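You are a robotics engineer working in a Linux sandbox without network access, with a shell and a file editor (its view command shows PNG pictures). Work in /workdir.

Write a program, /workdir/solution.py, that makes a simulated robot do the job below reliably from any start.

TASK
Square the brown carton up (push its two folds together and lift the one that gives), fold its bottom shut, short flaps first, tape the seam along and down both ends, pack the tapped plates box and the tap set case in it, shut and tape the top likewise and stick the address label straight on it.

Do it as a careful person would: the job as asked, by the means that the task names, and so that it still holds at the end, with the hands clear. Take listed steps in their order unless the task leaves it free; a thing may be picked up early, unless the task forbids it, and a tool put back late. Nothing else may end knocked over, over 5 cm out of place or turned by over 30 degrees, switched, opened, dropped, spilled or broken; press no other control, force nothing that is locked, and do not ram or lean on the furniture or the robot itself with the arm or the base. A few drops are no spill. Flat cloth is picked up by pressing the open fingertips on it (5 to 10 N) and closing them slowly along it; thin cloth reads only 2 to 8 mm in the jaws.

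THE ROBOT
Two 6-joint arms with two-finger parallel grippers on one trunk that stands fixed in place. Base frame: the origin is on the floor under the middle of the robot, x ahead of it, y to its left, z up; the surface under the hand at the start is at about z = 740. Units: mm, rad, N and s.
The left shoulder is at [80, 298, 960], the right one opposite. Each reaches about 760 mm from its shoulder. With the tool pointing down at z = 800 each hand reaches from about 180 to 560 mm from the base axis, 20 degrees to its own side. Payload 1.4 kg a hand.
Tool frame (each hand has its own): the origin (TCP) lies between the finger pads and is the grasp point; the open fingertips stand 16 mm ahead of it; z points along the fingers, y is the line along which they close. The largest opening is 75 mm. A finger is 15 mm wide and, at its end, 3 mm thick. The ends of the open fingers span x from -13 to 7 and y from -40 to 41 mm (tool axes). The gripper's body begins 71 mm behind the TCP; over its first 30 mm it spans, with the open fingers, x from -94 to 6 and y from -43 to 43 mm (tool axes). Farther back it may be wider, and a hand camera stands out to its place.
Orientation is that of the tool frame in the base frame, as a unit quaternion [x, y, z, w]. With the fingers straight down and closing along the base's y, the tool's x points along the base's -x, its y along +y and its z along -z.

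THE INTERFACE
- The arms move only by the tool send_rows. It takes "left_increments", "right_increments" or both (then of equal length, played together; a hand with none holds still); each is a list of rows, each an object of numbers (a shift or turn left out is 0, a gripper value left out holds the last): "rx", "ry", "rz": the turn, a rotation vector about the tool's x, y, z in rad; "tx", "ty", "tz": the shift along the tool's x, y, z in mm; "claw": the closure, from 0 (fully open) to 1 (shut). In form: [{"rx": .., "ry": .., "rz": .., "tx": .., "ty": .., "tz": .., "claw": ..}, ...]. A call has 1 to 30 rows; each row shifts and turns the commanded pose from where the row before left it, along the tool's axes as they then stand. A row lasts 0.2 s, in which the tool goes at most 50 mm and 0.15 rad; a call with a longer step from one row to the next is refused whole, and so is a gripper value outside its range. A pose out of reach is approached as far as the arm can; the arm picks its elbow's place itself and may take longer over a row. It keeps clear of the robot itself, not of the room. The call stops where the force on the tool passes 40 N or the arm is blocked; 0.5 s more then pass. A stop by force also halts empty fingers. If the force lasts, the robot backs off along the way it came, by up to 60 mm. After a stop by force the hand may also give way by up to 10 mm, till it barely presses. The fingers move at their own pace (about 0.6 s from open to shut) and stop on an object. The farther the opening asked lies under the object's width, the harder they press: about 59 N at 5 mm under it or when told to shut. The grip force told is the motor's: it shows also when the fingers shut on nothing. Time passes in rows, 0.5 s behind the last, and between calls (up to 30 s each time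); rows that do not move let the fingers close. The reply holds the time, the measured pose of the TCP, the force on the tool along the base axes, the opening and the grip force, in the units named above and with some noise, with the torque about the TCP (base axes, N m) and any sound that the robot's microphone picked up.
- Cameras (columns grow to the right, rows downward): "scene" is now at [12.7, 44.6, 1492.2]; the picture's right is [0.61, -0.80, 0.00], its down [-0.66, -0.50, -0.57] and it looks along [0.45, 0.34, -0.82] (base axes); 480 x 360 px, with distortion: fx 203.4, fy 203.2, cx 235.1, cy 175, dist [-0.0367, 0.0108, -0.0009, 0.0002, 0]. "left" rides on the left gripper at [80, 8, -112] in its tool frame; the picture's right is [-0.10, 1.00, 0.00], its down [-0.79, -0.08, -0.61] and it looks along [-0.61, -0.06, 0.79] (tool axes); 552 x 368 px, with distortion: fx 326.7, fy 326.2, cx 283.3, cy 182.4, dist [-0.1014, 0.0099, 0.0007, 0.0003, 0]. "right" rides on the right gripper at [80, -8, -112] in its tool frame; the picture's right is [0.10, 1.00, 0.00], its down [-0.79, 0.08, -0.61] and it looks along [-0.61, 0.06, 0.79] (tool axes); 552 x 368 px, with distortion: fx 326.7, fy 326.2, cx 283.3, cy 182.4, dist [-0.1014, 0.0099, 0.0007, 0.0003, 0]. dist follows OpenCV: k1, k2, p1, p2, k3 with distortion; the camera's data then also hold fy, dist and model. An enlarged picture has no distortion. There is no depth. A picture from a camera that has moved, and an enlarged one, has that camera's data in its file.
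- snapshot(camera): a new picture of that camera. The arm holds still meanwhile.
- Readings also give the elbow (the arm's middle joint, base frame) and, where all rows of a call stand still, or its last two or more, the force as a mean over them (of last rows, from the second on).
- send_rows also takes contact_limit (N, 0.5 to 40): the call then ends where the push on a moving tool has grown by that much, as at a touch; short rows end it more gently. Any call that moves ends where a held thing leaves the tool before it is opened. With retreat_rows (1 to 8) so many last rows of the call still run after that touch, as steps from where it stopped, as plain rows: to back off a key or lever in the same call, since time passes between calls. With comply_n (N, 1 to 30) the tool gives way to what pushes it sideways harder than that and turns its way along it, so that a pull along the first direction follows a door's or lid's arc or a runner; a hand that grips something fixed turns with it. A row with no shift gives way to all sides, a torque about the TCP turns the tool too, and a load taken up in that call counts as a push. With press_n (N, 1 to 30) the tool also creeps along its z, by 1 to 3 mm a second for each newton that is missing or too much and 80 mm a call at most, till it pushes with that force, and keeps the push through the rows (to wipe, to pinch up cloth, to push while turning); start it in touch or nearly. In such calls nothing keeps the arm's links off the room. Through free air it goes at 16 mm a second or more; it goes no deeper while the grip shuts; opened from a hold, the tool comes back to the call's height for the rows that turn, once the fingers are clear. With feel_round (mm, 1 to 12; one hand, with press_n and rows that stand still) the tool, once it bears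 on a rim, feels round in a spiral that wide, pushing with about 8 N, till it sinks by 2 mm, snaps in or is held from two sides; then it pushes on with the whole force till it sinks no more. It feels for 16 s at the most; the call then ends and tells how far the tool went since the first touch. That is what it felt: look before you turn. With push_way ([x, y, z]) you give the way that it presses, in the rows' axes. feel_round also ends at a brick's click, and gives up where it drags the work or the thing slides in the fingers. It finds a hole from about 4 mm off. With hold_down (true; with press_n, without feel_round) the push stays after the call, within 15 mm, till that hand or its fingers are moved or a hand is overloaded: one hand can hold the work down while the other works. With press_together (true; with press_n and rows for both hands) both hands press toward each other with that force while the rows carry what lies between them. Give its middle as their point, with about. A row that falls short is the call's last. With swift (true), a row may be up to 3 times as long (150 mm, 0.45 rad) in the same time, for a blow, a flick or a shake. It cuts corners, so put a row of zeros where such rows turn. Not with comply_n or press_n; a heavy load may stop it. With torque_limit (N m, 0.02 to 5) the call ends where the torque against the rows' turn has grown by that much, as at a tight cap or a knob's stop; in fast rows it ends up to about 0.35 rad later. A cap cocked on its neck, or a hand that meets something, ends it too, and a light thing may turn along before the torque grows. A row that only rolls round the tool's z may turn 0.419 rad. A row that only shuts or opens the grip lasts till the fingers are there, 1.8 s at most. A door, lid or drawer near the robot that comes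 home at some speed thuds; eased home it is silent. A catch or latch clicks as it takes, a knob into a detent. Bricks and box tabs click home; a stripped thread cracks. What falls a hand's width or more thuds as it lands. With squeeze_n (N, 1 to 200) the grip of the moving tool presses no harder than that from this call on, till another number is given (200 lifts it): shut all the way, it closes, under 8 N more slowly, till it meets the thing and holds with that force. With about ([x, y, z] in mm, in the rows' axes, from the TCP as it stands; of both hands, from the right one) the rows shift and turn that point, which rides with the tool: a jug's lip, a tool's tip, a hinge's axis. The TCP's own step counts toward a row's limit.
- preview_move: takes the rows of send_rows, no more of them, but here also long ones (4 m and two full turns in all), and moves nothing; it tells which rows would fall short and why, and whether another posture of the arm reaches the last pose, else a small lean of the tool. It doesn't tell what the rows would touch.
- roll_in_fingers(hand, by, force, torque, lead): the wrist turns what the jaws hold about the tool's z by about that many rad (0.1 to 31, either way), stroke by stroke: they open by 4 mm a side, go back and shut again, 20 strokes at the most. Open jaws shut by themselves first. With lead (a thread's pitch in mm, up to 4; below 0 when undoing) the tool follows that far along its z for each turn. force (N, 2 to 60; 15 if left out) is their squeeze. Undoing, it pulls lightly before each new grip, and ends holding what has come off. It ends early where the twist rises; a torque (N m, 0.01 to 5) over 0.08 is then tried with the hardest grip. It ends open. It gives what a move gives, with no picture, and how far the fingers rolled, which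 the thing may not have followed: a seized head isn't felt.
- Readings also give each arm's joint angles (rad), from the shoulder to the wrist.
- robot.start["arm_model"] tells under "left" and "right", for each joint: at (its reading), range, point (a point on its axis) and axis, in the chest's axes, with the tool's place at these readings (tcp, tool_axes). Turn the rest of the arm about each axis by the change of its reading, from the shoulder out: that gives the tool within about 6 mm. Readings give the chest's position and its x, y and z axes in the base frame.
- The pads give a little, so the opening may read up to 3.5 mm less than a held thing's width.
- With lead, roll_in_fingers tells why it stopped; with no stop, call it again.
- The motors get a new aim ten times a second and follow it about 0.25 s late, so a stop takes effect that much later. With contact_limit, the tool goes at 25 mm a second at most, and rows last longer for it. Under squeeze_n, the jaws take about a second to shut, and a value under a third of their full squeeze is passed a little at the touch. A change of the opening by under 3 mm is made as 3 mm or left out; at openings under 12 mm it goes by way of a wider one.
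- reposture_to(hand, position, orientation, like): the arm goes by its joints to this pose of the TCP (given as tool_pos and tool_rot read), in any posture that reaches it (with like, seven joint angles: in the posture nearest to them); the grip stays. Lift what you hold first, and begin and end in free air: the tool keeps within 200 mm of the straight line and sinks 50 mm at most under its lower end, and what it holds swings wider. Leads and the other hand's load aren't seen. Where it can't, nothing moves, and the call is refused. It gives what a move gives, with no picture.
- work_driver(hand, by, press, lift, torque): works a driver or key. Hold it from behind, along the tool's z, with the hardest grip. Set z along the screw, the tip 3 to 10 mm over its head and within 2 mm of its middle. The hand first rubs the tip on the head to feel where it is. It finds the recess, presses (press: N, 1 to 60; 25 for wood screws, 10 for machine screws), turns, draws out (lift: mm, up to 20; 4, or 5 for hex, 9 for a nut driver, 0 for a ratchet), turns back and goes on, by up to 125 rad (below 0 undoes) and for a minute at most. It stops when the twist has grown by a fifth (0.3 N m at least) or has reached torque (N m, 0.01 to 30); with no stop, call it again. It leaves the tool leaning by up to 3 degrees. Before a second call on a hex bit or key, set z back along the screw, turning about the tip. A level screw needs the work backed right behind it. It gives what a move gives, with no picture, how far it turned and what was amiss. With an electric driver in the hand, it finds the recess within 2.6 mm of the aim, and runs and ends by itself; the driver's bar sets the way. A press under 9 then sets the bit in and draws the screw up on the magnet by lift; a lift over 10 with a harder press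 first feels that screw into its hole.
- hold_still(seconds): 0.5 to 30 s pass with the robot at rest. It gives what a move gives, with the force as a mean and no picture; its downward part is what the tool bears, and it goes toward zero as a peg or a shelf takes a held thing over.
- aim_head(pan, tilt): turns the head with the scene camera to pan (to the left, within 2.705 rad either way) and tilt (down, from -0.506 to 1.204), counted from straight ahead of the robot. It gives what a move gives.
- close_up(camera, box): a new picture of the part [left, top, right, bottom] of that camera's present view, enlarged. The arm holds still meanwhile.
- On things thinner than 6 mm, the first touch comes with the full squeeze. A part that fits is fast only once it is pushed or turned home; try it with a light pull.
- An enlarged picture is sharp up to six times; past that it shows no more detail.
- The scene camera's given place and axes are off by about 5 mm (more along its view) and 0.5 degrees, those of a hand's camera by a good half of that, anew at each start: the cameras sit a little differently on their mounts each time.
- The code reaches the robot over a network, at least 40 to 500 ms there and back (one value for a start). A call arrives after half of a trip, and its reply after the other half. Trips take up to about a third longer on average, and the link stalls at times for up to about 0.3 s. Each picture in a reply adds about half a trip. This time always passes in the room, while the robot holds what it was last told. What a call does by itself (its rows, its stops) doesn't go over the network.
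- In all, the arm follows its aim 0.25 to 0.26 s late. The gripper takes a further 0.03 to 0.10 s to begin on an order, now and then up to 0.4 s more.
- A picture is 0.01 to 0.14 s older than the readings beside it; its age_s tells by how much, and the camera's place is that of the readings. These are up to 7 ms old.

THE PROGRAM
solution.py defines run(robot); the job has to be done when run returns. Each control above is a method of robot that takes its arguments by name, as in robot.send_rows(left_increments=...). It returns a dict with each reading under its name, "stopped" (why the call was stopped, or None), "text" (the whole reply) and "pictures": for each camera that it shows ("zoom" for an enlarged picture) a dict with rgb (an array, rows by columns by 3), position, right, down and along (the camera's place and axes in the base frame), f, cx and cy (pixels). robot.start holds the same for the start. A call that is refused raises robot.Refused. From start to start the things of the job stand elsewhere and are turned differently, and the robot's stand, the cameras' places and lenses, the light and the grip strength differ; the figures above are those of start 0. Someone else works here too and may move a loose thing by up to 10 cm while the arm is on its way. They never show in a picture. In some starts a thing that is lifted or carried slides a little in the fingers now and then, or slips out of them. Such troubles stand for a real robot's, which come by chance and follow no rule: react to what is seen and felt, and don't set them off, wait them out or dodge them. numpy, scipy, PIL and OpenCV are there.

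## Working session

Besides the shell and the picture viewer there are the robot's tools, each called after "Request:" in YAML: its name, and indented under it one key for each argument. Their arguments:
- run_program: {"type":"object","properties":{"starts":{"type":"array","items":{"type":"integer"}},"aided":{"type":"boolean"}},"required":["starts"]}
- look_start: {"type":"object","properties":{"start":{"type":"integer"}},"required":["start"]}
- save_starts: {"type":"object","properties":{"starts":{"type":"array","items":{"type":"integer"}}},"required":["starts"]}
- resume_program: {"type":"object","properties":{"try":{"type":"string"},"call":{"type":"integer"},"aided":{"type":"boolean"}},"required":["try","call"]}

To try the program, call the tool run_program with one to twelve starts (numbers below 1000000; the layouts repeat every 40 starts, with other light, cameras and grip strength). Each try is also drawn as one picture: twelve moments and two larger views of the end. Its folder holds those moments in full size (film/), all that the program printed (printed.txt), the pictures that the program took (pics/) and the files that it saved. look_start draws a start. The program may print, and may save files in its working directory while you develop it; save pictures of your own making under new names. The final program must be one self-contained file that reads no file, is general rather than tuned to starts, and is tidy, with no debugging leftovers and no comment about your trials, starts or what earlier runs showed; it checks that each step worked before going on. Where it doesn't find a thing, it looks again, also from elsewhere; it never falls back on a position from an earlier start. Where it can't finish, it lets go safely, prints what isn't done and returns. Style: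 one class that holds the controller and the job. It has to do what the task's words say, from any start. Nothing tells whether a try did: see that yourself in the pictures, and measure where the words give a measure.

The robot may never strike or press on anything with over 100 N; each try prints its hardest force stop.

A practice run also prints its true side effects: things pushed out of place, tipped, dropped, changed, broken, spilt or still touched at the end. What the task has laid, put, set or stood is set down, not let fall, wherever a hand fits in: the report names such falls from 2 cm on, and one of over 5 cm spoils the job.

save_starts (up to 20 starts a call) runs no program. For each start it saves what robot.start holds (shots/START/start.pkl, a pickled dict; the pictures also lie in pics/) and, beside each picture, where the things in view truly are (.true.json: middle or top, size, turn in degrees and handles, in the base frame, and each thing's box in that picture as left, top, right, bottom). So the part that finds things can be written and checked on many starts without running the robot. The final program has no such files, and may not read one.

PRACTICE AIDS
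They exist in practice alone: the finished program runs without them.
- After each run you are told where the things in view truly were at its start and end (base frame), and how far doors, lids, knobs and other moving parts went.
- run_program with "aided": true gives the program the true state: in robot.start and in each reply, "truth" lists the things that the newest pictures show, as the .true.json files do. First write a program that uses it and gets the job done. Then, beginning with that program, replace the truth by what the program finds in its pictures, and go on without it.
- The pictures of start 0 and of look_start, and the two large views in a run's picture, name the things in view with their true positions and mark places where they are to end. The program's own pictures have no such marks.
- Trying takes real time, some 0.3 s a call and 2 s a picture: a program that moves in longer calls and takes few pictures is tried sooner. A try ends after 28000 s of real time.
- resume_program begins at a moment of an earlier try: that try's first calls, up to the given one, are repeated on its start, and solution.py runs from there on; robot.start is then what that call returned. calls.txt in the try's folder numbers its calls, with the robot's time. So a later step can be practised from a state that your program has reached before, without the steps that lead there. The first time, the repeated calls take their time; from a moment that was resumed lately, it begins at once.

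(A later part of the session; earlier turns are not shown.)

```bash
cd /workdir && cat prog/70_tape.py prog/15_poses.py
```

```text
    # Taping

    def gun_rest(self):
        """A place for the gun beside the work, turned so that the hand can take it either way round."""
        others = self.obstacles('gun', 'carton') + [(on_table(self.work_spot()), vec(170, 130, 100))]

        def merit(state):
            return min(gap(balls_of(bulk('gun', state), 40), others) - 15,
                       *(self.slack(R, shifted(gun_frame(state) @ grip, UP * height))
                         for grip in (TAPING_GRIP, *CARRYING_GRIPS) for height in (0, 80)))

        return max((vec(x, y, yaw) for x in (400, 430, 460) for y in (-330, -355, -380) for yaw in range(30, 81, 10)),
                   key=merit)

    def take_gun(self):
        """Takes the gun for taping. The wrist cannot turn that far as the gun lies at first, so it is laid anew."""
        if self.grip_room(R, 'gun', self.find('gun'), TAPING_GRIP) < 12:
            state = self.pick(R, 'gun', CARRYING_GRIPS)
            if self.gun_home is None:
                self.gun_home = state
            self.put(R, self.gun_rest())
        self.pick(R, 'gun', [TAPING_GRIP])

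    def return_gun(self):
        if self.gun_home is not None:
            self.pick(R, 'gun', CARRYING_GRIPS)
            self.put(R, self.gun_home)

    def run_tape(self):
        """Rolls the tape up one end of the carton, along the seam and down the other end, and cuts it."""
        def gun(along, height, slope, ahead=0, down=0):
            return self.holding(R, gun_on(state, along, height, slope), rz(state[2]) @ (0, ahead, -down))

        def roll(*stations, speed=30):
            self.heard = ''
            self.move({R: [gun(*station) for station in stations]}, speed)
            return (inv(lid(state)) @ self.tool(R) @ inv(self.held[R][1]))[:3, 3]

        wall = HALF_LENGTH + CARD / 2 + ROLLER
        self.find('carton')
        state = self.approach('carton', lambda state: {L: seam_hold(state, 65)}, 50)
        self.move({L: [seam_hold(state, 40, 2), seam_hold(state, 2, 14)]}, 40)
        self.push_on({L: seam_hold(state, 0)}, speed=40)
        self.travel(R, gun(-wall - 16, 30, 96))
        roll((-wall - 16, -58, 96), (-wall, -58, 96, 5.5))
        roll((-wall, -10, 96, 5.5))
        roll((-wall, 0, 96, 1), (-wall, 28, 96), (-90, 28, 95), (-90, ROLLER, 95, 0, 8))
        roll((-45, ROLLER, 95, 0, 8))
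        self.move({L: [seam_hold(state, 0), shifted(seam_hold(state, 45), rz(state[2]) @ LEFT * 40)]}, 80)
        self.travel(L, side_hold(state, 45), 70)
        self.move({L: [side_hold(state, 0), side_hold(state, 0, 16)]}, 40)
        level = roll((0, ROLLER, 85, 0, 8), (50, ROLLER, 65, 0, 8), (85, ROLLER, 54, 0, 8))[2] - ROLLER
        roll((106, ROLLER, 47, 0, 8), (114, 10, 45, 0, 4), (wall + 10, 0, 43), (wall + 10, level - 16, 43))
        face = roll((wall, level - 16, 43, -2))[1]
        end = 2 * level - 71 - roll((face, level - 15, 43, -5.5))[2]
        roll((face, end, 43, -5.5), speed=20)
        for slope in (50, 58, 66, 74):
            roll((face, end, slope, -3))
            if 'snap' in self.heard:
                break
        roll((wall + 35, -58, 55), (wall + 35, 45, 55), speed=60)
        self.move({L: [side_hold(state, 0), side_hold(state, 45)]}, 60)
        state[UPPER] = 90
        self.stand_clear(R, L)

    def tape(self):
        self.take_gun()
        self.run_tape()
        self.put(R, self.gun_rest())
        if not self.taped():
            raise RuntimeError('the tape has a gap')

    def taped(self):
        """Whether tape lies along the whole seam and down both ends. A hand's camera looks at the far end."""
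        top = lid(self.find('carton'))
        near, far = (at(top, [(0, end * 104, -depth) for depth in (12, 30, 48)]) for end in (1, -1))
        seam = at(top, [(0, along, 0) for along in range(-90, 91, 15)])
        if not tape_shows(self.view(corners(carton_solid(self.things['carton']))), self.grey, np.r_[near, seam], top[:3, 0]):
            return False
        self.travel(R, end_outlook(self.things['carton']), 75)
        return tape_shows(self.picture(R), self.grey, far, top[:3, 0])


# How the hands meet the things

PACKED = {'tap set case': (30, 14), 'tapped plates box': (-28, -17)}  # place across the carton, lean of the hand
GRIP_WIDTH = {'gun': 22, **{name: size[1] for name, size in ITEMS.items()}}


def item_grip(name, end, offset, pitch=0):
    """The tool's pose in an item's frame, off its middle and pitched toward the camera's side."""
    height = ITEMS[name][2]
    point = vec(offset, 0, height / 2 - min(height / 2 - 1, 20))
    return pose(rot=rz(end)) @ tip_pose(point, axes((-sin(pitch), 0, -cos(pitch)), AHEAD))


def in_carton(state, name, lift=0):
    """An item's frame over its place in the carton, tilted so that the hand clears the flaps."""
    (across, lean), (_, half_width, half_height) = PACKED[name], ITEMS[name] / 2
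    height = 8 + half_height * cos(lean) + half_width * abs(sin(lean))
    return on_table(state, height + lift) @ pose((across, 27, 0), ry(-lean) @ rz(90))


def gun_grip(along, pitch, end):
    """The tool's pose in the gun's frame; at the end 180 the camera's side is toward the roller."""
    return pose((along - 235, 33, -3), axes((sin(pitch), 0, -cos(pitch)), -AHEAD) @ rz(end))


CARRYING_GRIPS = [gun_grip(35, pitch, 0) for pitch in (0, 15)]
TAPING_GRIP = gun_grip(42, 28, 180)


def lid(state):
    """The middle of the standing carton's upper face, with y along the seam."""
    return carton_frame(state) @ pose(UP * (LONG_HINGE + CARD / 2))


def gun_on(state, along, height, slope):
    """The gun's frame in the plane of the seam; its handle rises at a slope toward the end where the tape ends."""
    return lid(state) @ pose((0, along, height), axes(-AHEAD, vec(0, -cos(slope), -sin(slope))))


def seam_hold(state, height, force=0):
    """The left hand's open fingertips on both long flaps."""
    T = eased(L, lid(state) @ tip_pose(vec(0, 55, height), axes((0, -0.5, -0.87), LEFT)))
    return loaded(L, T, (at(T, TIP), -UP * force))


def side_hold(state, back, force=0):
    """The left hand's open fingertips on the far long flap, out of the gun's way."""
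    T = lid(state) @ tip_pose(vec(52, 10, 1), axes((-sin(50), 0, -cos(50)), AHEAD), vec(7, 0, 15 + back))
    return loaded(L, T, (at(T, TIP), -UP * force))


def end_outlook(state):
    """The pose from which the right hand's camera sees the end that is turned away from the robot."""
    eye = vec(-160, -185, 125)
    return lid(state) @ tip_pose(eye, axes(vec(0, -HALF_LENGTH, -30) - eye, UP) @ rz(150) @ ry(22), CAMERA)


def label_grip(pitch):
    """The tool's pose in the label's frame, with the fingers above and below its near edge."""
    return tip_pose(vec(14 - LABEL[0] / 2, 0, 0), axes((cos(pitch), 0, -sin(pitch)), -LEFT))


def label_place(state):
    """The label's frame on the carton: lengthwise on one half of the top, as the leaflet shows it."""
    return lid(state) @ pose((26, 0, 0), rz(-90))


def laying(state, angle, back=0):
    """The left hand with the label, which rises at an angle from its far edge on the carton."""
    return label_place(state) @ pose((99 - 99 * cos(angle) - back, 0, 4 + 99 * sin(angle))) @ label_grip(26)


def dabbing(state, along, across=0, height=0, force=0):
    """The right hand's shut fingertips on the label."""
    T = eased(R, label_place(state) @ tip_pose(vec(along, across, height + 4), axes((-0.3, 0.4, -0.87), -LEFT)))
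    return loaded(R, T, (at(T, TIP), -UP * force))


def edge_holds(state, station, spare, heights):
    """Shut fingertips on the table at both folds of the flat carton, to slide it."""
    return {hand: eased(hand, on_table(state) @ tip_pose(vec(station, side * (HALF_FLAT + spare), height),
                                                         axes((0, -0.1 * side, -1), -AHEAD)))
            for (hand, side), height in zip(SIDE.items(), np.ones(2) * heights)}


def fold_holds(state, angle=0, radius=120, back=0, height=0):
    """Shut fingertips at the lying carton's folds: the left one a stop, the right one raising its wall."""
    C = on_table(state, height) @ pose((-10, (HALF_WIDTH - 2) * sin(state[SHEAR]), 0))
    point = vec(0, -HALF_LENGTH - radius * cos(angle), radius * sin(angle))
    return {L: C @ tip_pose(vec(0, HALF_LENGTH + 5 + back, 2), axes((0, -sin(52), -cos(52)), -AHEAD)),
            R: eased(R, C @ tip_pose(point, axes((0, 0.2, -1), -AHEAD)))}


def wall_pinch(point, yaw, spare=0, force=0):
    """Shut fingertips on both end walls, to slide the carton. The right one is higher, which keeps it square."""
    poses = {}
    for hand, side in SIDE.items():
        inward = rz(yaw) @ LEFT * -side
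        tip = point - inward * (HALF_LENGTH + 1.5 + spare) - UP * side * 5
        rot = axes((0, -side * sin(50), -cos(50)), -AHEAD)
        rot = rz(0.65 * yaw) @ rot if yaw * side > 0 else rot @ rz(yaw / 2)
        corner = vec(6 * np.clip(rot[:, 0] @ inward * 10, -1, 1), 0, 15)
        poses[hand] = loaded(hand, eased(hand, tip_pose(tip, rot, corner)), (tip, inward * force))
    return poses


def wall_grip(point, yaw, roll, spare=0, force=0):
    """Shut fingertips nearly square to both end walls, where their pads grip; rolled about the line between them."""
    poses = {}
    for hand, side in SIDE.items():
        inward = rz(yaw) @ LEFT * -side
        tip = point - inward * (HALF_LENGTH + 3 + spare) - UP * side * 3
        arm = bearing(tip - inward * 178 + AHEAD * 40 - base(hand))
        heading = side * max(side * yaw, side * arm - 1)
        rot = rz(heading) @ axes((0, -side * sin(79), -cos(79)), -AHEAD) @ rz(-side * roll)
        poses[hand] = loaded(hand, tip_pose(tip, rot), (tip, inward * force))
    return poses


def facing(x, y):
    """The x, y and yaw of a carton that both hands can grip so at a place."""
    return vec(x, y, bearing((x - base(L)[0], y)))


def across_hinge(hand, H, tilt, lean):
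    """Orientation of fingers that close across a hinge, tilted outward and leant back toward their arm."""
    along = H[:3, 1] * np.sign(H[:3, 1] @ {L: (0.25, -1, 0), R: (1, 0.4, 0)}[hand])
    return axes((-H[:3, 0] * sin(tilt) - UP * cos(tilt)) * cos(lean) + along * sin(lean), -along)


def flap_pinch(hand, H, height, out=0):
    """Fingers astride a standing flap."""
    return eased(hand, tip_pose(at(H, (out, 0, height)), across_hinge(hand, H, 0, 24)))


def short_pinches(state, hands, height):
    return {hand: flap_pinch(hand, hinge(state, {L: LEFT_SHORT, R: RIGHT_SHORT}[hand]), height) for hand in hands}


def flap_point(H, angle):
    """The point of a flap's outer face that is pushed, and the way of the push."""
    flap = H @ pose(rot=ry(-angle))
    return at(flap, (CARD / 2, 0, np.interp(angle, (40, 90), (55, 45)))), -flap[:3, 0]


def on_flap(hand, H, angle, opening=70, tilt=28, lean=0, force=0):
    """The inner one of two open fingers on a flap's outer face."""
    point, way = flap_point(H, angle)
    rot = across_hinge(hand, H, tilt, lean)
    tip = vec(0, -np.sign(rot[:, 1] @ H[:3, 0]) * (opening / 2 + 2), 15)
    return loaded(hand, eased(hand, tip_pose(point, rot, tip), tip), (point, way * force))


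def astride(H, angle, opening):
    """The left hand astride the far long flap, with its inner finger on the short flap of a hinge."""
    rot = H[:3, :3] @ axes((-sin(8), 0, -cos(8)), AHEAD)
    return tip_pose(flap_point(H, angle)[0], rot, (-3, -opening / 2, 15))


def together(poses):
    return {hand: [pair[hand] for pair in poses] for hand in poses[0]}
```

```bash
cd /workdir && cat prog/30_motion.py prog/40_look.py prog/50_handling.py
```

```text
class Packer:
    """Drives the robot through the job."""

    def __init__(self, robot):
        self.robot = robot
        self.readings = dict(robot.start)
        self.heard = ''
        self.random = np.random.default_rng(0)
        self.errors = {part: np.zeros(6) for part in USUAL_ERRORS}
        self.sent = {hand: self.read_pose(hand) for hand in SIDE}
        self.things = {}  # the state of each thing that stands on the table
        self.held = {}  # for a hand, the name of what it holds and the tool's pose in that thing's frame
        self.pan = self.scene = self.grey = self.drawings = None
        self.gun_home = None

    # Readings and rows. All poses are true ones; only read_pose and sent are in the motors' terms.

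    def call(self, control, **arguments):
        reply = getattr(self.robot, control)(**arguments)
        self.readings.update(reply)
        self.heard += str(reply.get('heard') or '')
        return reply

    def read_pose(self, hand):
        rot = Rotation.from_quat(self.readings[hand + '_tool_rot']).as_matrix()
        return pose(self.readings[hand + '_tool_pos'], rot)

    def opening(self, hand):
        return self.readings[hand + '_opening']

    def tool(self, hand):
        return true_tool(hand, ik(hand, self.read_pose(hand)), self.errors)

    def aim(self, hand):
        return true_tool(hand, ik(hand, self.sent[hand]), self.errors)

    def motors(self, hand, T):
        """The motors' readings at which the tool has a pose."""
        q = ik(hand, inv(stand(hand, self.errors)) @ T) - np.radians(self.errors[hand + ' joints'])
        return q + sag(hand, q)

    def slack(self, hand, T):
        """How many degrees the nearest joint is from its end at a pose."""
        q = ik(hand, inv(stand(hand, self.errors)) @ T) - np.radians(self.errors[hand + ' joints'])
        return np.degrees(min((q - JOINT_LOW).min(), (JOINT_HIGH - q).min(), q[2] - FOREARM_BEND - 0.2)) - 1

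    def play(self, paths, openings=None, **options):
        """Sends each hand through its poses, one a row."""
        for first in range(0, max(map(len, paths.values())), 30):
            arguments = {}
            for hand, path in paths.items():
                rows = arguments[hand + '_increments'] = []
                for T in path[first:first + 30]:
                    goal = fk(hand, self.motors(hand, T))
                    step = inv(self.sent[hand]) @ goal
                    rows.append(dict(zip(('rx', 'ry', 'rz', 'tx', 'ty', 'tz'), np.r_[rotvec(step), step[:3, 3]].tolist())))
                    if openings and hand in openings:
                        rows[-1]['claw'] = float(np.clip(1 - openings[hand] / 75, 0, 1))
                    self.sent[hand] = goal
            try:
                reply = self.call('send_rows', **arguments, **options)
                trouble = reply['stopped'] or ('out of reach' in reply['text'] and 'a pose was out of reach')
            except self.robot.Refused as refusal:
                trouble = str(refusal)
            if trouble:
                self.sent.update({hand: self.read_pose(hand) for hand in paths})
                raise RuntimeError(trouble)

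    def move(self, goals, speed=150, openings=None, **options):
        """Takes the hands in step along straight lines, each to a pose or through a list of them."""
        goals = {hand: goal if isinstance(goal, list) else [goal] for hand, goal in goals.items()}
        paths = {hand: [self.aim(hand)] for hand in goals}
        for leg in range(max(map(len, goals.values()))):
            ends = {hand: (paths[hand][-1], goal[min(leg, len(goal) - 1)]) for hand, goal in goals.items()}
            steps = [inv(A) @ B for A, B in ends.values()]
            count = 1 + int(max(max(norm(D[:3, 3]) / (0.2 * speed), norm(rotvec(D)) / 0.12) for D in steps))
            for hand, (A, B) in ends.items():
                paths[hand] += [between(A, B, (row + 1) / count) for row in range(count)]
        self.play({hand: path[1:] for hand, path in paths.items()}, openings, **options)

    def push_on(self, goals, **options):
        """Like move, but the joints keep the tension that they have, so a hand under load gets there."""
        most = vec(0.02, 0.025, 0.025, 0.22, 0.22, 0.15)
        tensed = {}
        for hand, goal in goals.items():
            tension = np.clip(ik(hand, self.aim(hand)) - ik(hand, self.tool(hand)), -most, most)
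            tensed[hand] = [fk(hand, ik(hand, T) + tension) for T in (goal if isinstance(goal, list) else [goal])]
        self.move(tensed, **options)

    def relax(self, *hands):
        self.move({hand: self.tool(hand) for hand in hands}, speed=80)

    def grip(self, hand, opening, squeeze=200):
        self.play({hand: [self.aim(hand)] * 6}, {hand: opening}, squeeze_n=squeeze)
        return self.opening(hand)

    def wait(self, seconds):
        self.call('hold_still', seconds=seconds)

    # Ways through free air

    def obstacles(self, *but):
        return ROBOT + sum((bulk(name, state) for name, state in self.things.items() if name not in but), [])

    def balls(self, hand, T=None, opening=None):
        q = ik(hand, self.tool(hand) if T is None else T)
        balls = arm_balls(hand, q, self.opening(hand) if opening is None else opening)
        return np.vstack([balls, self.load(hand, q)])

    def load(self, hand, q):
        if hand not in self.held:
            return np.zeros((0, 4))
        name, grip = self.held[hand]
        return np.pad(at(fk(hand, q) @ inv(grip), LOADS[name]), ((0, 0), (0, 1)))

    def room(self, hand, poses, opening, solid):
        """How well a hand gets through poses: its least gap from a solid, cut where a joint nears its end."""
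        slack = min(self.slack(hand, T) for T in poses)
        if slack < 0:
            return slack - 100
        return min(2 * slack, min(gap(self.balls(hand, T, opening), solid) for T in poses))

    def route(self, hand, goal, opening):
        """Joint angles that lead a hand to a pose past all that is known, by few and short detours."""
        solid, other = self.obstacles() + TABLE_TOP, self.balls(OTHER[hand])

        def clearance(q):
            balls = np.vstack([arm_balls(hand, q, opening), self.load(hand, q)])
            return min(gap(balls, solid), (cdist(balls[:, :3], other[:, :3]) - balls[:, 3:] - other[:, 3]).min() - 20)

        def free(a, b):
            for q in np.linspace(a, b, 2 + int(abs(b - a) @ reach / 20)):
                if clearance(q) < min(22, *(near - 3 + abs(q - end) @ reach / 12 for end, near in ends)):
                    return False
            return True

        reach = vec(400, 400, 330, 240, 180, 100)
        start, end = ik(hand, self.aim(hand)), ik(hand, goal)
        ends = [(start, clearance(start)), (end, clearance(end))]
        if free(start, end):
            return [start, end]
        trees = [[start]], [[end]]
        for attempt in range(1500):
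            grown, met = trees[attempt % 2], trees[1 - attempt % 2]
            way = grown[int(len(grown) * self.random.random() ** 3)]
            via = way[-1] + self.random.normal(0, self.random.uniform(20, 130) / reach)
            via = np.clip(via, np.maximum(JOINT_LOW + 0.15, (-1.3, -0.4, 0.7, -2, -1.3, -3)), JOINT_HIGH - 0.2)
            if np.allclose(ik(hand, fk(hand, via)), via) and clearance(via) > 22 and free(way[-1], via):
                grown.append(way + [via])
                for rest in met[:1] + sorted(met[1:], key=lambda w: abs(w[-1] - via) @ reach)[:2]:
                    if free(via, rest[-1]):
                        return (grown[-1] + rest[::-1])[::-1 if attempt % 2 else 1]
        raise RuntimeError(f'the {hand} hand finds no free way')

    def travel(self, hand, goal, opening=None):
        """Takes a hand through free air to a pose."""
        way = self.route(hand, goal, max(self.opening(hand), opening or 0))
        path = []
        for a, b in zip(way, way[1:]):
            fine = [fk(hand, q) for q in np.linspace(a, b, 21)]
            steps = [inv(A) @ B for A, B in zip(fine, fine[1:])]
            count = 1 + int(20 * max(max(norm(D[:3, 3]) / 42, norm(rotvec(D)) / 0.13) for D in steps))
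            path += [fk(hand, q) for q in np.linspace(a, b, count + 1)]
        self.play({hand: path}, None if opening is None else {hand: opening})

    def stand_clear(self, *hands):
        """Takes the hands out of the scene camera's view of the table."""
        for hand in hands or SIDE:
            goal = fk(hand, vec(0.75 * SIDE[hand], -0.05, 1.75, 1.2, 0, 0))
            if self.held.get(hand, [None])[0] == 'gun':
                goal = fk(hand, vec(-0.3, -0.3, 1.9, 0.45, 0, 0))
            if norm(goal[:3, 3] - self.aim(hand)[:3, 3]) > 30:
                self.travel(hand, goal)


    # Looking

    def picture(self, camera, box=None):
        """A new picture, with the camera's true pose and the part that the arms hide."""
        if box:
            shot = self.call('close_up', camera=camera, box=box)['pictures']['zoom']
        else:
            shot = self.call('snapshot', camera=camera)['pictures'][camera]
        given = pose(shot['position'], np.column_stack([shot['right'], shot['down'], shot['along']]))
        picture = {'rgb': np.asarray(shot['rgb']), 'given': given, 'pose': given @ nudge(self.errors[camera + ' camera']),
                   'focus': vec(shot['f'], shot.get('fy', shot['f'])), 'middle': vec(shot['cx'], shot['cy']),
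                   'dist': shot.get('dist', np.zeros(5))}
        if camera == 'scene':
            return dict(picture, hidden=discs(picture, np.vstack([self.balls(hand) for hand in SIDE]), 16))
        picture['pose'] = self.tool(camera) @ inv(self.read_pose(camera)) @ picture['pose']
        hidden = np.zeros(picture['rgb'].shape[:2], np.uint8)
        for finger in np.split(self.balls(camera)[:2 * len(FINGER), :3], 2):
            outline = project(picture, finger[:, None] + 2 * CORNERS).reshape(-1, 2)
            cv2.fillConvexPoly(hidden, cv2.convexHull(np.int32(outline)), 1)
        return dict(picture, hidden=(hidden > 0) | silhouette(picture, placed(self.tool(camera), RAIL)))

    def view(self, points, margin=40):
        """An enlarged picture of the scene camera that holds the points."""
        pixels = project(self.scene, np.reshape(points, (-1, 1, 3)) + CORNERS * (margin, margin, 0)).reshape(-1, 2)
        size = vec(*self.scene['rgb'].shape[1::-1])
        half = size / 2 * np.clip((np.ptp(pixels, axis=0) / size).max(), 1 / 6, 1)
        middle = np.clip((pixels.min(0) + pixels.max(0)) / 2, half, size - half)
        return self.picture('scene', np.r_[middle - half, middle + half].round().astype(int).tolist())

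    def spot(self, name, picture, middle, span, freedom=()):
        """A thing's state from a picture, within a span round the middle, and how well it fits."""
        alike = sum((bulk(other, self.things[other]) for other in SOUGHT[name][2] if other in self.things), [])
        hidden = picture['hidden'] | silhouette(picture, alike)
        if name == 'carton':
            hidden |= discs(picture, self.drawings, 4)
        picture = dict(picture, hidden=hidden)
        solid = shape(name, np.r_[0, 0, 0, middle[3:]])
        if name in ('leaflet', 'label', 'tapped plates box'):
            state, fit = find_bright(picture, solid[0], middle, span)
            return state, fit + 0.25
        mask = colour_mask(picture, name, self.grey)
        guesses = [np.r_[find_coloured(picture, mask, solid, middle[:3], span), middle[3:]]] + [middle] * int(span[0] < 30)
        return max((fit_outline(picture, mask, lambda state: shape(name, state), guess, np.r_[30, 30, 15, freedom])
                    for guess in guesses), key=lambda pair: pair[1])

    def overview(self):
        return self.view([(220, -500, TABLE), (220, 520, TABLE), (760, 0, 1020)], 10)

    def find(self, name, forms=None, freedom=()):
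        """Seeks a thing where it should be, then all over the table and from several turns of the head."""
        def closely(state):
            return self.spot(name, self.view(corners(shape(name, state))), state, (20, 20, 10), freedom)

        self.stand_clear()
        middle, span, _ = SOUGHT[name]
        forms = forms or [self.things.get(name, middle)[3:]]
        found = [closely(np.r_[self.things[name][:3], forms[0]])] if name in self.things else [(None, 0)]
        for pan, enough in ((0, 0.88), (0.3, 0.7), (-0.3, 0.7)):
            if max(fit for _, fit in found) > enough:
                break
            self.turn_head(pan)
            overview = self.overview()
            for rest, side in itertools.product(forms, (-0.5, 0.5)):
                sector = np.r_[middle[:3] + UP * span * side, rest]
                found.append(closely(self.spot(name, overview, sector, vec(1, 1, 0.5) * span)[0]))
        self.turn_head(0)
        state, fit = max(found, key=lambda pair: pair[1])
        if fit < 0.7:
            raise RuntimeError(f'the {name} is not to be seen')
        self.things[name] = state
        return state

    def still_there(self, name, camera='scene'):
        """Whether a thing is where it was last seen. A hand's camera also sharpens that place."""
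        before = self.things[name]
        picture = self.view(corners(shape(name, before))) if camera == 'scene' else self.picture(camera)
        state, fit = self.spot(name, picture, before, (12, 12, 8))
        if fit < 0.75 or norm((state - before)[:3] * (1, 1, 1.5)) > 10:
            return False
        if camera != 'scene':
            self.things[name] = state
        return True

    def approach(self, name, plan, opening, camera='scene'):
        """Takes hands to the poses that a plan gives for a thing's state, and anew if it is moved meanwhile."""
        for _ in range(4):
            for hand, T in plan(self.things[name]).items():
                self.travel(hand, eased(hand, T), opening)
            if self.still_there(name, camera):
                return self.things[name]
            self.find(name)
        raise RuntimeError(f'the {name} does not stay where it is seen')

    def turn_head(self, pan):
        if pan != self.pan:
            self.call('aim_head', pan=pan, tilt=0.95)
            self.pan, self.scene = pan, self.picture('scene')

    def survey(self):
        self.turn_head(0)
        self.stand_clear()
        overview = self.overview()
        self.grey = table_colour(overview)
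        leaflet = shape('leaflet', self.find('leaflet'))
        brown = np.argwhere(colour_mask(overview, 'carton', self.grey) & silhouette(overview, leaflet))[:, ::-1]
        self.drawings = np.pad(on_plane(overview, brown, leaflet[0][0]), ((0, 0), (0, 1)))
        for name in list(SOUGHT)[1:]:
            self.find(name)

    def outlooks(self, hand, plane, count):
        """Poses from which a hand's camera sees the middle of a plane, each unlike the others."""
        solid, poses = self.obstacles() + TABLE_TOP, []
        for _ in range(1000):
            eye = self.random.uniform((200, -100, 880), (560, 420, 1160)) * (1, SIDE[hand], 1)
            sight = unit(plane[:3, 3] - eye)
            T = tip_pose(eye, axes(sight, AHEAD) @ rz(self.random.uniform(0, 360)) @ ry(24), CAMERA)
            if (sight @ plane[:3, 2] < -0.55 and 150 < norm(plane[:3, 3] - eye) < 480 and self.slack(hand, T) > 10
                    and gap(self.balls(hand, T, 75), solid) > 55):
                poses.append(T)
        if len(poses) <= count:
            return poses
        joints = np.array([ik(hand, T) for T in poses]) * (2, 2, 2, 1.5, 1.5, 0.7)
        chosen = [np.argmax(norm(joints - joints.mean(0)))]
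        while len(chosen) < count:
            chosen.append(np.argmax(cdist(joints, joints[chosen]).min(1)))
        return [poses[k] for k in chosen]

    def views_from(self, hand, T, sheets):
        """What a hand's camera sees of the printed sheets from a pose."""
        self.travel(hand, T, 75)
        self.wait(0.5)
        picture, read = self.picture(hand), self.read_pose(hand)
        rounds = ((3, 36), (1.5, 8), (1, 5)) if len(sheets) == 1 else ((1.2, 16), (0.8, 5))
        seen = {name: pixels for name, sheet in sheets.items() if (pixels := sighting(sheet, picture, rounds))}
        return [{'hand': hand, 'joints': ik(hand, read), 'seen': seen,
                 'picture': dict(picture, pose=inv(read) @ picture['given'])}] if seen else []

    def calibrate(self):
        """Finds the errors of the arms and the cameras' mounts from printed things that all the cameras see."""
        self.survey()
        sheets, views = {}, []
        for tour in ({'leaflet': 7}, {'label': 4, 'tap set case': 4}):
            for name in tour:
                B, half = shape(name, self.things[name])[0]
                sheets[name] = self.view(corners([(B, half)]), 15), B @ pose(UP * half[2]), half - 8
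            for hand in SIDE:
                poses = [T for name, count in tour.items() for T in self.outlooks(hand, sheets[name][1], count)]
                for T in sorted(poses, key=lambda T: ik(hand, T)[5]):
                    views += self.views_from(hand, T, sheets)
                self.stand_clear(hand)
            self.errors = adjustment(sheets, views)
            self.survey()

    # Picking and placing

    def pick(self, hand, name, grips):
        """Lifts a thing by the handiest of some grips."""
        width = GRIP_WIDTH[name]
        opening = min(width + 30, 72)

        def handiest(state):
            return max(grips, key=lambda grip: self.grip_room(hand, name, state, grip))

        def above(state):
            return {hand: shifted(frame(name, state) @ handiest(state) @ pose((30, 0, 0)), UP * 80)}

        for _ in range(3):
            grip = handiest(self.approach(name, above, 75, hand))
            F = frame(name, self.things[name])
            self.move({hand: [shifted(F @ grip, UP * 45), F @ grip]}, 90, {hand: opening})
            if abs(self.grip(hand, 0, 200 if name == 'gun' else 22) - width + 1) < 4:
                self.held[hand] = name, grip
                state = self.things.pop(name)
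                self.move({hand: self.holding(hand, shifted(F, UP * 50))}, 90)
                return state
            self.grip(hand, opening)
            self.move({hand: shifted(F @ grip, UP * 60)})
            self.find(name)
        raise RuntimeError(f'the {name} cannot be gripped')

    def grip_room(self, hand, name, state, grip):
        T = frame(name, state) @ grip
        return min(self.room(hand, [T, shifted(T, UP * 55)], GRIP_WIDTH[name] + 20, self.obstacles(name)), 16)

    def holding(self, hand, F, force=(0, 0, 0)):
        """The command that puts the frame of what a hand holds at F, pushing there with a force."""
        name, grip = self.held[hand]
        weight = (at(F, GUN_MIDDLE), UP * GUN_WEIGHT) if name == 'gun' else (F[:3, 3], UP * ITEM_WEIGHT)
        return loaded(hand, F @ grip, weight, (F[:3, 3], vec(*force)))

    def put(self, hand, state):
        """Sets what a hand holds down on the table."""
        name = self.held[hand][0]
        F = frame(name, state)
        self.travel(hand, self.holding(hand, shifted(F, UP * 50)))
        self.move({hand: self.holding(hand, shifted(F, UP * 10))}, 90)
        self.move({hand: F @ self.held[hand][1]}, 30)
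        self.grip(hand, GRIP_WIDTH[name] + 20)
        del self.held[hand]
        self.things[name] = state
        self.move({hand: shifted(self.aim(hand), UP * 55)})

    def parking_place(self, name, zone):
        """A place at the left for the item in the left hand, clear of a zone of balls."""
        others = self.obstacles()

        def merit(state):
            solid = shape(name, state)
            return min(gap(zone, solid) - 30, gap(balls_of(solid), others) - 30,
                       self.grip_room(L, name, state, self.held[L][1])) - abs(state[1]) / 200

        return max((vec(x, y, yaw) for y in range(300, 541, 40) for x in (360, 400, 440) for yaw in (0, 180)), key=merit)

    def park(self, name, zone):
        self.pick(L, name, [item_grip(name, end, offset, pitch) for offset in (0, 20, -20)
                            for pitch in (0, 15, -15, 30) for end in (0, 180)])
        self.put(L, self.parking_place(name, zone))
```

```bash
cd /workdir && cat prog/60_carton.py prog/80_pack.py prog/85_label.py prog/90_job.py; cat exp/d5.py tools/m.py
```

```text
    # Squaring the carton

    def work_spot(self):
        """The carton's place where each hand reaches two flaps and the gun runs from end to end."""
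        return vec(np.clip(self.things['leaflet'][0] - 180, 388, 405), -35, 57)

    def squaring_zone(self, state):
        """Balls where the carton and the hands will be while it is squared at a place."""
        overfolded = np.r_[at(on_table(state), LEFT * 120)[:2], state[2], form(90, -45)]
        holds = fold_holds(state, radius=158, back=15)
        return np.vstack([balls_of(carton_solid(state) + carton_solid(overfolded), 40)]
                         + [arm_balls(hand, ik(hand, T), 0) for hand, T in holds.items()])

    def squaring_room(self, state):
        slack = min(self.slack(hand, T) for angle in (0, 130) for hand, T in fold_holds(state, angle).items())
        return min(gap(self.squaring_zone(state), self.obstacles('carton', *ITEMS)), 6 * slack, state[0] - 350, 30)

    def make_room(self):
        """Parks the items that are in the way and slides the flat carton to where it can be squared."""
        work = balls_of([(on_table(self.work_spot()), vec(120, 150, 20))], 30)
        for _ in range(8):
            for name in ('carton', 'gun', *ITEMS):
                self.find(name)
            state = self.things['carton']
            spot = max((np.r_[x, y, facing(x, y + 70)[2], state[3:]] for x in (380, 395, 410) for y in range(-150, 11, 20)),
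                       key=lambda spot: self.squaring_room(spot) - norm(spot[:2] - (400, -60)) / 25)
            zone = np.vstack([work, self.squaring_zone(spot)]
                             + [balls_of(carton_solid(place), 30) + (0, 0, 0, 15) for place in np.linspace(state, spot, 4)])
            in_the_way = [name for name in ITEMS if gap(zone, shape(name, self.things[name])) < 18]
            if in_the_way:
                self.park(in_the_way[-1], zone)
            elif norm((spot - state)[:3] * (1, 1, 2)) > 12:
                self.slide(spot)
            else:
                return
        raise RuntimeError('there is no room to square the carton')

    def slide(self, spot):
        def room(station):
            holds = edge_holds(self.things['carton'], station, 10, 0)
            return min(min(self.room(hand, [T], 0, self.obstacles('carton')), T[0, 3] - 295, 15)
                       for hand, T in holds.items())

        station = max((0, -30, 30, -60, 60, -90, 90), key=room)
        state = self.approach('carton', lambda state: edge_holds(state, station, 10, 40), 0)
        self.move(edge_holds(state, station, 10, -3), 50)
        levels = [at(self.tool(hand), TIP)[2] - TABLE + 3 for hand in SIDE]
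        self.move(together([edge_holds(place, station, -6, levels) for place in np.linspace(state, spot, 8)]), 50)
        self.move(together([edge_holds(spot, station, 12, heights) for heights in (levels, 40)]), 80)

    def square(self):
        """Pushes the folds together and raises the right one, so far past square that it springs back to it."""
        for _ in range(5):
            shear = self.find('carton', [self.things['carton'][3:], form(90, 88), form(90, 40)], (0, 30))[SHEAR]
            if shear < 15:
                return
            begin = max(75 - shear, 0)
            radius = 130 if begin else 155
            if not begin:
                self.make_room()
            state = self.approach('carton', lambda state: fold_holds(state, begin, radius + 5, 15, 30), 0)
            self.move({L: [fold_holds(state, back=3, height=6)[L], fold_holds(state, height=-6)[L]],
                       R: fold_holds(state, begin, radius, height=-3)[R]}, 40)
            level = 0 if begin else at(self.tool(R), TIP)[2] - TABLE + 2
            way = [(begin, 120)] if begin else [(0, 152), (0, 120), (10, 116)]
            self.move({R: [fold_holds(state, *polar, height=level)[R] for polar in way]}, 30)
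            self.move({R: [fold_holds(state, angle)[R] for angle in np.linspace(way[-1][0], 134, 20)]}, 80)
            self.wait(8)
            self.move({R: [fold_holds(state, angle)[R] for angle in range(134, 55, -8)]}, 100)
            self.move({L: fold_holds(state, back=35, height=30)[L], R: fold_holds(state, 50, 170)[R]})
            self.things['carton'] = np.r_[at(on_table(state), LEFT * 70 * sin(state[SHEAR]))[:2], state[2], form(90)]
        raise RuntimeError('the carton does not come square')

    # Turning the carton

    def face_robot(self):
        """Slides the carton by its end walls to where there is room to turn it over."""
        def room(place):
            grips = wall_grip(at(on_table(place), (-60, 0, HALF_WIDTH)), place[2], -40, 35)
            return min(*(self.room(hand, [T], 0, self.obstacles('carton')) for hand, T in grips.items()), 10)

        def pinch(place, spare=0, force=0):
            return wall_pinch(at(on_table(place), UP * height), place[2], spare, force)

        for _ in range(4):
            state = self.things['carton']
            spot = max((facing(x, y) for x in (390, 370) for y in (0, -20, 20, -40, 40)), key=room)
            if (abs(state[2] - facing(*state[:2])[2]) < 3.5 and norm((state[:2] - spot[:2]) / (35, 70)) < 1
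                    and room(state) > room(spot) - 3):
                return
            height = carton_frame(state)[2, 3] - TABLE
            state = self.approach('carton', lambda state: pinch(state, 35), 0)
            self.move(pinch(state, 6), 80)
            self.move(together([pinch(place, 0, 3.5) for place in np.linspace(state[:3], spot, 8)]), 40)
            self.move(pinch(spot, 35), 50)
            state[:3] = spot
            self.find('carton', freedom=(0, 10))
        raise RuntimeError('the carton does not come to face the robot')

    def tip_over(self, point, after):
        """Lifts the carton by a point (across, height) of its end walls near the robot, so that it swings a quarter
        turn under that point, and sets it down in the form after."""
        def grip(across, height, roll, spare=0, force=0, place=None):
            place = state if place is None else place
            return wall_grip(at(on_table(place), (across, 0, height)), place[2], roll, spare, force)

        self.face_robot()
        state = self.approach('carton', lambda state: grip(*point, -40, 35, place=state), 0)
        before = state[3:]
        if abs(state[SHEAR]) > 4 and state[ROLL]:
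            high = L if state[SHEAR] < 0 else R
            self.move(together([grip(*point, -40, spare) | {high: grip(-30, 125, -40, spare)[high]}
                                for spare in (35, -1, -1, 6)]), 40)
        top = 12 + norm(at(inv(on_table(state)), corners(carton_solid(state)))[..., ::2] - point).max()
        level = carton_frame(np.r_[state[:3], after])[2, 3] - TABLE - point[0]
        self.move(grip(*point, -40, 5), 60)
        self.move(grip(*point, -40, 0, 5), 30)
        self.move(together([grip(point[0] / 2, top, -40, 0, 5), grip(0, top, -33, 0, 5)]), 40)
        self.move(grip(0, level - 3, -33, 0, 5), 25)
        self.move(grip(0, level - 3, -33, 35), 40)
        self.find('carton', [after, before], (0, 10))

    def stand_up(self):
        """Stands the open carton with its bottom, which lay toward the robot, up."""
        for _ in range(4):
            if not self.things['carton'][ROLL]:
                return
            self.tip_over((-60, HALF_WIDTH), form())
        raise RuntimeError('the carton does not stand up')

    def turn_upright(self):
        """Turns the carton from its flaps onto a side, and from there onto its taped bottom."""
        for _ in range(6):
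            state = self.things['carton']
            if state[LOWER][0]:
                return
            if state[ROLL]:
                self.tip_over((-60, HALF_WIDTH), form(lower=90))
            else:
                self.tip_over((-55, 106), form(90, upper=90))
        raise RuntimeError('the carton does not turn over')

    def pinch_flaps(self, *hands):
        """Grips the standing carton by the short flaps on the hands' sides."""
        for _ in range(3):
            state = self.approach('carton', lambda state: short_pinches(state, hands, 95), 60)
            self.move(short_pinches(state, hands, 25), 100)
            if min([self.grip(hand, 0) for hand in hands]) > 1:
                return state
            self.leave_flaps(*hands)
            self.find('carton', freedom=(0, 10))
        raise RuntimeError("the carton's flap cannot be gripped")

    def leave_flaps(self, *hands):
        self.relax(*hands)
        for hand in hands:
            self.grip(hand, 60)
        self.move(short_pinches(self.things['carton'], hands, 95))

    def carry_to_work(self, *hands):
        """Takes the carton by its short flaps to the work spot. With both hands, it is square there."""
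        state = self.pinch_flaps(*hands)
        goal = np.r_[self.work_spot(), 0, state[SHEAR] * (len(hands) == 1), state[SHEAR + 1:]]
        way = [short_pinches(place, hands, 33) for place in np.linspace(state, goal, 8)]
        self.move(together(way + [short_pinches(goal, hands, 25)]), 70)
        self.things['carton'] = goal

    def settle(self):
        for _ in range(4):
            if norm((self.things['carton'][:3] - self.work_spot()) / (15, 15, 5)) < 1:
                return
            self.carry_to_work(R)
            self.leave_flaps(R)
            self.find('carton', freedom=(0, 10))
        raise RuntimeError('the carton does not come to the work spot')

    # Folding

    def crease_short(self):
        """Folds the right short flap so far into the carton that it springs back to level."""
        self.carry_to_work(L, R)
        self.leave_flaps(R)
        H = hinge(self.things['carton'], RIGHT_SHORT)

        def push(angle, opening=60, effort=1):
            force = effort * np.interp(angle, (0, 15, 50, 90), (0, 6, 6, 4))
            return on_flap(R, H, angle, opening, np.interp(angle, (0, 40, 90, 130), (0, 20, 15, 0)), 24, force)

        self.travel(R, push(-25), 60)
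        self.move({R: [push(angle) for angle in range(-20, 111, 5)]}, 100)
        for angle, opening in ((125, 49), (140, 37), (150, 28)):
            self.move({R: [push(angle, opening)] * 3}, 60, {R: opening})
        self.wait(8)
        self.move({R: [push(angle, effort=0) for angle in range(140, 50, -10)] + [flap_pinch(R, H, 95)]}, 80, {R: 60})
        self.leave_flaps(L)
        self.things['carton'][UPPER][RIGHT_SHORT] = 92

    def fold(self, hand, H, push, goal=90):
        """Folds a flap down in strokes, by the poses that push gives for its angles, while the other hand
        keeps the carton where it is."""
        other, angle = OTHER[hand], 5
        hold, tip = self.tool(other), at(inv(push(0)), flap_point(H, 0)[0])
        for _ in range(14):
            self.push_on({hand: push(angle), other: hold}, speed=100)
            drift = (at(self.tool(other), TIP) - at(hold, TIP)) * (1, 1, 0)
            out, _, up = at(inv(H), at(self.tool(hand), tip) - drift)
            reached = bearing((up, -out)) + 2
            if reached > goal - 5:
                return
            angle = np.clip(reached + 22, angle, goal)
        raise RuntimeError('a flap does not go down')

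    def fold_rest(self):
        """Sweeps the left short flap down and folds the long ones over it."""
        def ready(state, out=60, spare=25):
            point = at(carton_frame(state), (22, 0, SHORT_HINGE - 13))
            return {L: astride(hinge(state, LEFT_SHORT) @ pose((out, -22, 0)), 0, 70),
                    R: wall_pinch(point, state[2], spare)[R]}

        self.find('carton')
        self.grip(L, 70)
        self.grip(R, 0)
        state = self.approach('carton', ready, None)
        short = hinge(state, LEFT_SHORT) @ pose(LEFT * -22)
        near, far = (shifted(hinge(state, flap), rz(state[2]) @ LEFT * 30) for flap in (NEAR_LONG, FAR_LONG))
        self.move(ready(state, 20, 0), 60)
        self.fold(L, short, lambda angle: astride(short, angle, 70), 97)
        self.push_on({L: [astride(short @ pose(LEFT * -10), 95, 44)] * 4}, openings={L: 44})
        self.move({R: ready(state)[R]}, 60)
        state[UPPER][LEFT_SHORT] = 92
        self.travel(R, on_flap(R, near, -20), 70)
        self.fold(R, near, lambda angle: on_flap(R, near, angle))
        self.relax(L)
        self.move({L: [flap_pinch(L, far, 85), flap_pinch(L, far, 85, 60), on_flap(L, far, -20, lean=30)]}, 100, {L: 70})
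        self.fold(L, far, lambda angle: on_flap(L, far, angle, lean=30))
        self.wait(8)
        self.move({L: [on_flap(L, far, angle, lean=30) for angle in range(85, 0, -10)],
                   R: [on_flap(R, near, angle) for angle in range(85, 0, -10)]})
        state[UPPER][:2] = 53

    # Packing

    def packed(self, name):
        """Whether the scene camera sees an item at its place in the carton."""
        state = self.find('carton')
        picture = self.view(corners(carton_solid(state)))
        red, _, blue = channels(picture, self.grey)
        share = (red - blue < 0.25)[silhouette(picture, [(in_carton(state, name), ITEMS[name] / 2)], -8)].mean()
        return share > 0.3

    def pack(self, name):
        grips = [item_grip(name, end, 15) for end in (0, 180)]
        state = self.find(name)
        if max(self.grip_room(L, name, state, grip) for grip in grips) < 8:
            self.park(name, balls_of(carton_solid(self.things['carton'])))
        self.pick(L, name, grips)
        self.held[L] = name, grips[0]
        state = self.approach('carton', lambda state: {L: self.holding(L, in_carton(state, name, 180))}, None)
        way = [eased(L, self.holding(L, in_carton(state, name, lift))) for lift in (180, 150, 120, 80, 20)]
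        self.move({L: way}, 80)
        self.move({L: in_carton(state, name) @ grips[0]}, 25)
        self.grip(L, GRIP_WIDTH[name] + 8)
        del self.held[L]
        self.move({L: way[::-1]}, 80)
        if not self.packed(name):
            raise RuntimeError(f'the {name} is not in the carton')

    # Labelling

    def take_label(self):
        def handiest(state):
            def room(pitch):
                poses = [frame('label', state) @ pose(by) @ label_grip(pitch) for by in ((0, 0, 0), (-30, 0, 8))]
                return min(self.room(L, poses, 30, self.obstacles('label') + TABLE_TOP), 12)

            return label_grip(max(range(14, 51, 4), key=room))

        def near(state, *by):
            return frame('label', state) @ pose(by) @ handiest(state)

        self.find('label')
        state = self.approach('label', lambda state: {L: near(state, -30, 0, 8)}, 30)
        self.move({L: near(state, 0, 0, 0)}, 40)
        self.grip(L, 0)
        self.move({L: [near(state, -back, 0, up) for back, up in ((10, 4), (30, 18), (55, 50), (70, 100))]}, 40)
        self.held[L] = 'label', label_grip(-14)

    def stick_label(self):
        """Lays the label down from its far edge on, and holds it there while the fingers draw out from under it."""
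        self.find('carton')
        state = self.approach('carton', lambda state: {L: shifted(laying(state, 40), UP * 25)}, None)
        self.move({L: [laying(state, angle) for angle in range(40, -1, -8)]}, 30)
        self.travel(R, dabbing(state, -5, height=35), 0)
        self.move({R: dabbing(state, -5, force=7)}, 30)
        del self.held[L]
        self.move({L: [laying(state, 3)] * 4}, 30, {L: 14})
        self.move({L: [laying(state, 3, 35), laying(state, 30, 50)]}, 30)
        self.move({R: dabbing(state, -5, height=40)}, 80)

    def press_label(self):
        self.find('carton')
        state = self.approach('carton', lambda state: {R: dabbing(state, 0, height=40)}, 0)
        self.move({R: [dabbing(state, along, across, *dab) for across in (0, -25, 25)
                       for along in (10, 29, 48, -10, -29, -48) for dab in ((12, 0), (0, 8), (0, 8), (0, 8), (12, 0))]}, 60)
        self.move({R: dabbing(state, -48, 25, 40)}, 80)
        place = label_place(self.find('carton'))
        middle = np.r_[place[:2, 3], bearing(place[:, 0])]
        seen, fit = find_bright(self.view(corners([(place, LABEL / 2)])), (pose(UP * place[2, 3]), LABEL / 2),
                                middle, (30, 30, 25))
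        if fit < 0.45 or abs(seen[2] - middle[2]) > 6:
            raise RuntimeError('the label is not straight on the carton')

    def label(self):
        self.take_label()
        self.stick_label()

    # The job

    def let_go(self):
        """Draws the hands out of a step that has gone wrong, and sets down what they still hold."""
        for hand in (R, L):
            name = self.held.get(hand, [None])[0]
            if name in GRIP_WIDTH and self.opening(hand) < GRIP_WIDTH[name] - 10:
                del self.held[hand]
            self.relax(hand)
            if hand not in self.held:
                self.grip(hand, self.opening(hand) + 8)
        for hand in (R, L):
            way = [eased(hand, shifted(self.aim(hand), UP * 20))]
            while len(way) < 10 and gap(self.balls(hand, way[-1]), self.obstacles()[len(ROBOT):] + TABLE_TOP) < 20:
                way.append(eased(hand, shifted(way[-1], UP * 20)))
            self.move({hand: way}, 60)
            self.stand_clear(hand)
        for hand, (name, _) in list(self.held.items()):
            if name == 'gun':
                self.put(hand, self.gun_rest())
            elif name in ITEMS:
                self.put(hand, self.parking_place(name, balls_of(carton_solid(self.things['carton']))))

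    def attempt(self, step):
        """Whether a step works within a few tries."""
        for _ in range(3):
            try:
                step()
                return True
            except (RuntimeError, self.robot.Refused) as trouble:
                print(f'Trouble: {trouble}')
            try:
                self.let_go()
            except (RuntimeError, self.robot.Refused) as trouble:
                print(f'Trouble while letting go: {trouble}')
        return False

    def steps(self):
        return [('find the things', self.calibrate),
                ('square the carton', self.square),
                ('stand it bottom up', self.stand_up),
                ('move it to the work spot', self.settle),
                ('fold the first bottom flap', self.crease_short),
                ('fold the other bottom flaps', self.fold_rest),
                ('tape the bottom', self.tape),
                ('turn the carton upright', self.turn_upright),
                ('move it back to the work spot', self.settle),
                *((f'pack the {name}', lambda name=name: self.pack(name)) for name in ITEMS),
                ('fold the first top flap', self.crease_short),
                ('fold the other top flaps', self.fold_rest),
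                ('tape the top', self.tape),
                ('put the tape gun back', self.return_gun),
                ('stick the label on', self.label),
                ('press the label down', self.press_label)]

    def work(self):
        steps = self.steps()
        while steps and self.attempt(steps[0][1]):
            del steps[0]
        print('Not done: ' + '; '.join(task for task, _ in steps) if steps else 'The carton is packed, taped and labelled.')


def run(robot):
    Packer(robot).work()
def experiment(p):
    first=FIRST or 0;bad=[]
    for k,(task,step) in list(enumerate(p.steps()))[first:LAST]:
        ENDS[:]=['bottom']*(k in (4,5,6))+['top']*(k in (11,12,13))
        def logged():
            try: step()
            except Exception as e:
                bad.append('%d#%d %s'%(k+1,len(LOG)+OFFSET,str(e)[:45]))
                print('  #%d'%(len(LOG)+OFFSET),*['%s:%d' % (f.name, f.lineno) for f in traceback.extract_tb(e.__traceback__)[1:]],tcarton());raise
        ok=p.attempt(logged)
        p.checkpoint(k+1)
        if k==0: errors(p)
        else: print('key',k+1,'#%d'%(len(LOG)+OFFSET),tcarton(),tlabel() if k>14 else '')
        if not ok: break
    say('DONE' if ok else 'FAILED '+task,bad)
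LAST=99
exec(open('/workdir/tools/mock.py').read())
import builtins,io,contextlib
from multiprocessing import Pool
def f(s):
    o=io.StringIO()
    with contextlib.redirect_stdout(o):
        m=Mock(mock_things(s));t=time.process_time();print(s,end=' ')
        try:
            with contextlib.redirect_stdout(io.StringIO()):
                for n in sys.argv[2:]: eval('m.'+n+'()'*('(' not in n))
        except Exception as e: print(*['%s:%d' % (f.name, f.lineno) for f in traceback.extract_tb(e.__traceback__)[1:]], repr(e)[:300])
        print('%.0fs'%(time.process_time()-t),end='');m.report(*eval(os.environ.get("LIM","4,4,28")))
    return o.getvalue()
print(''.join(Pool().map(f,eval(sys.argv[1]))))
```

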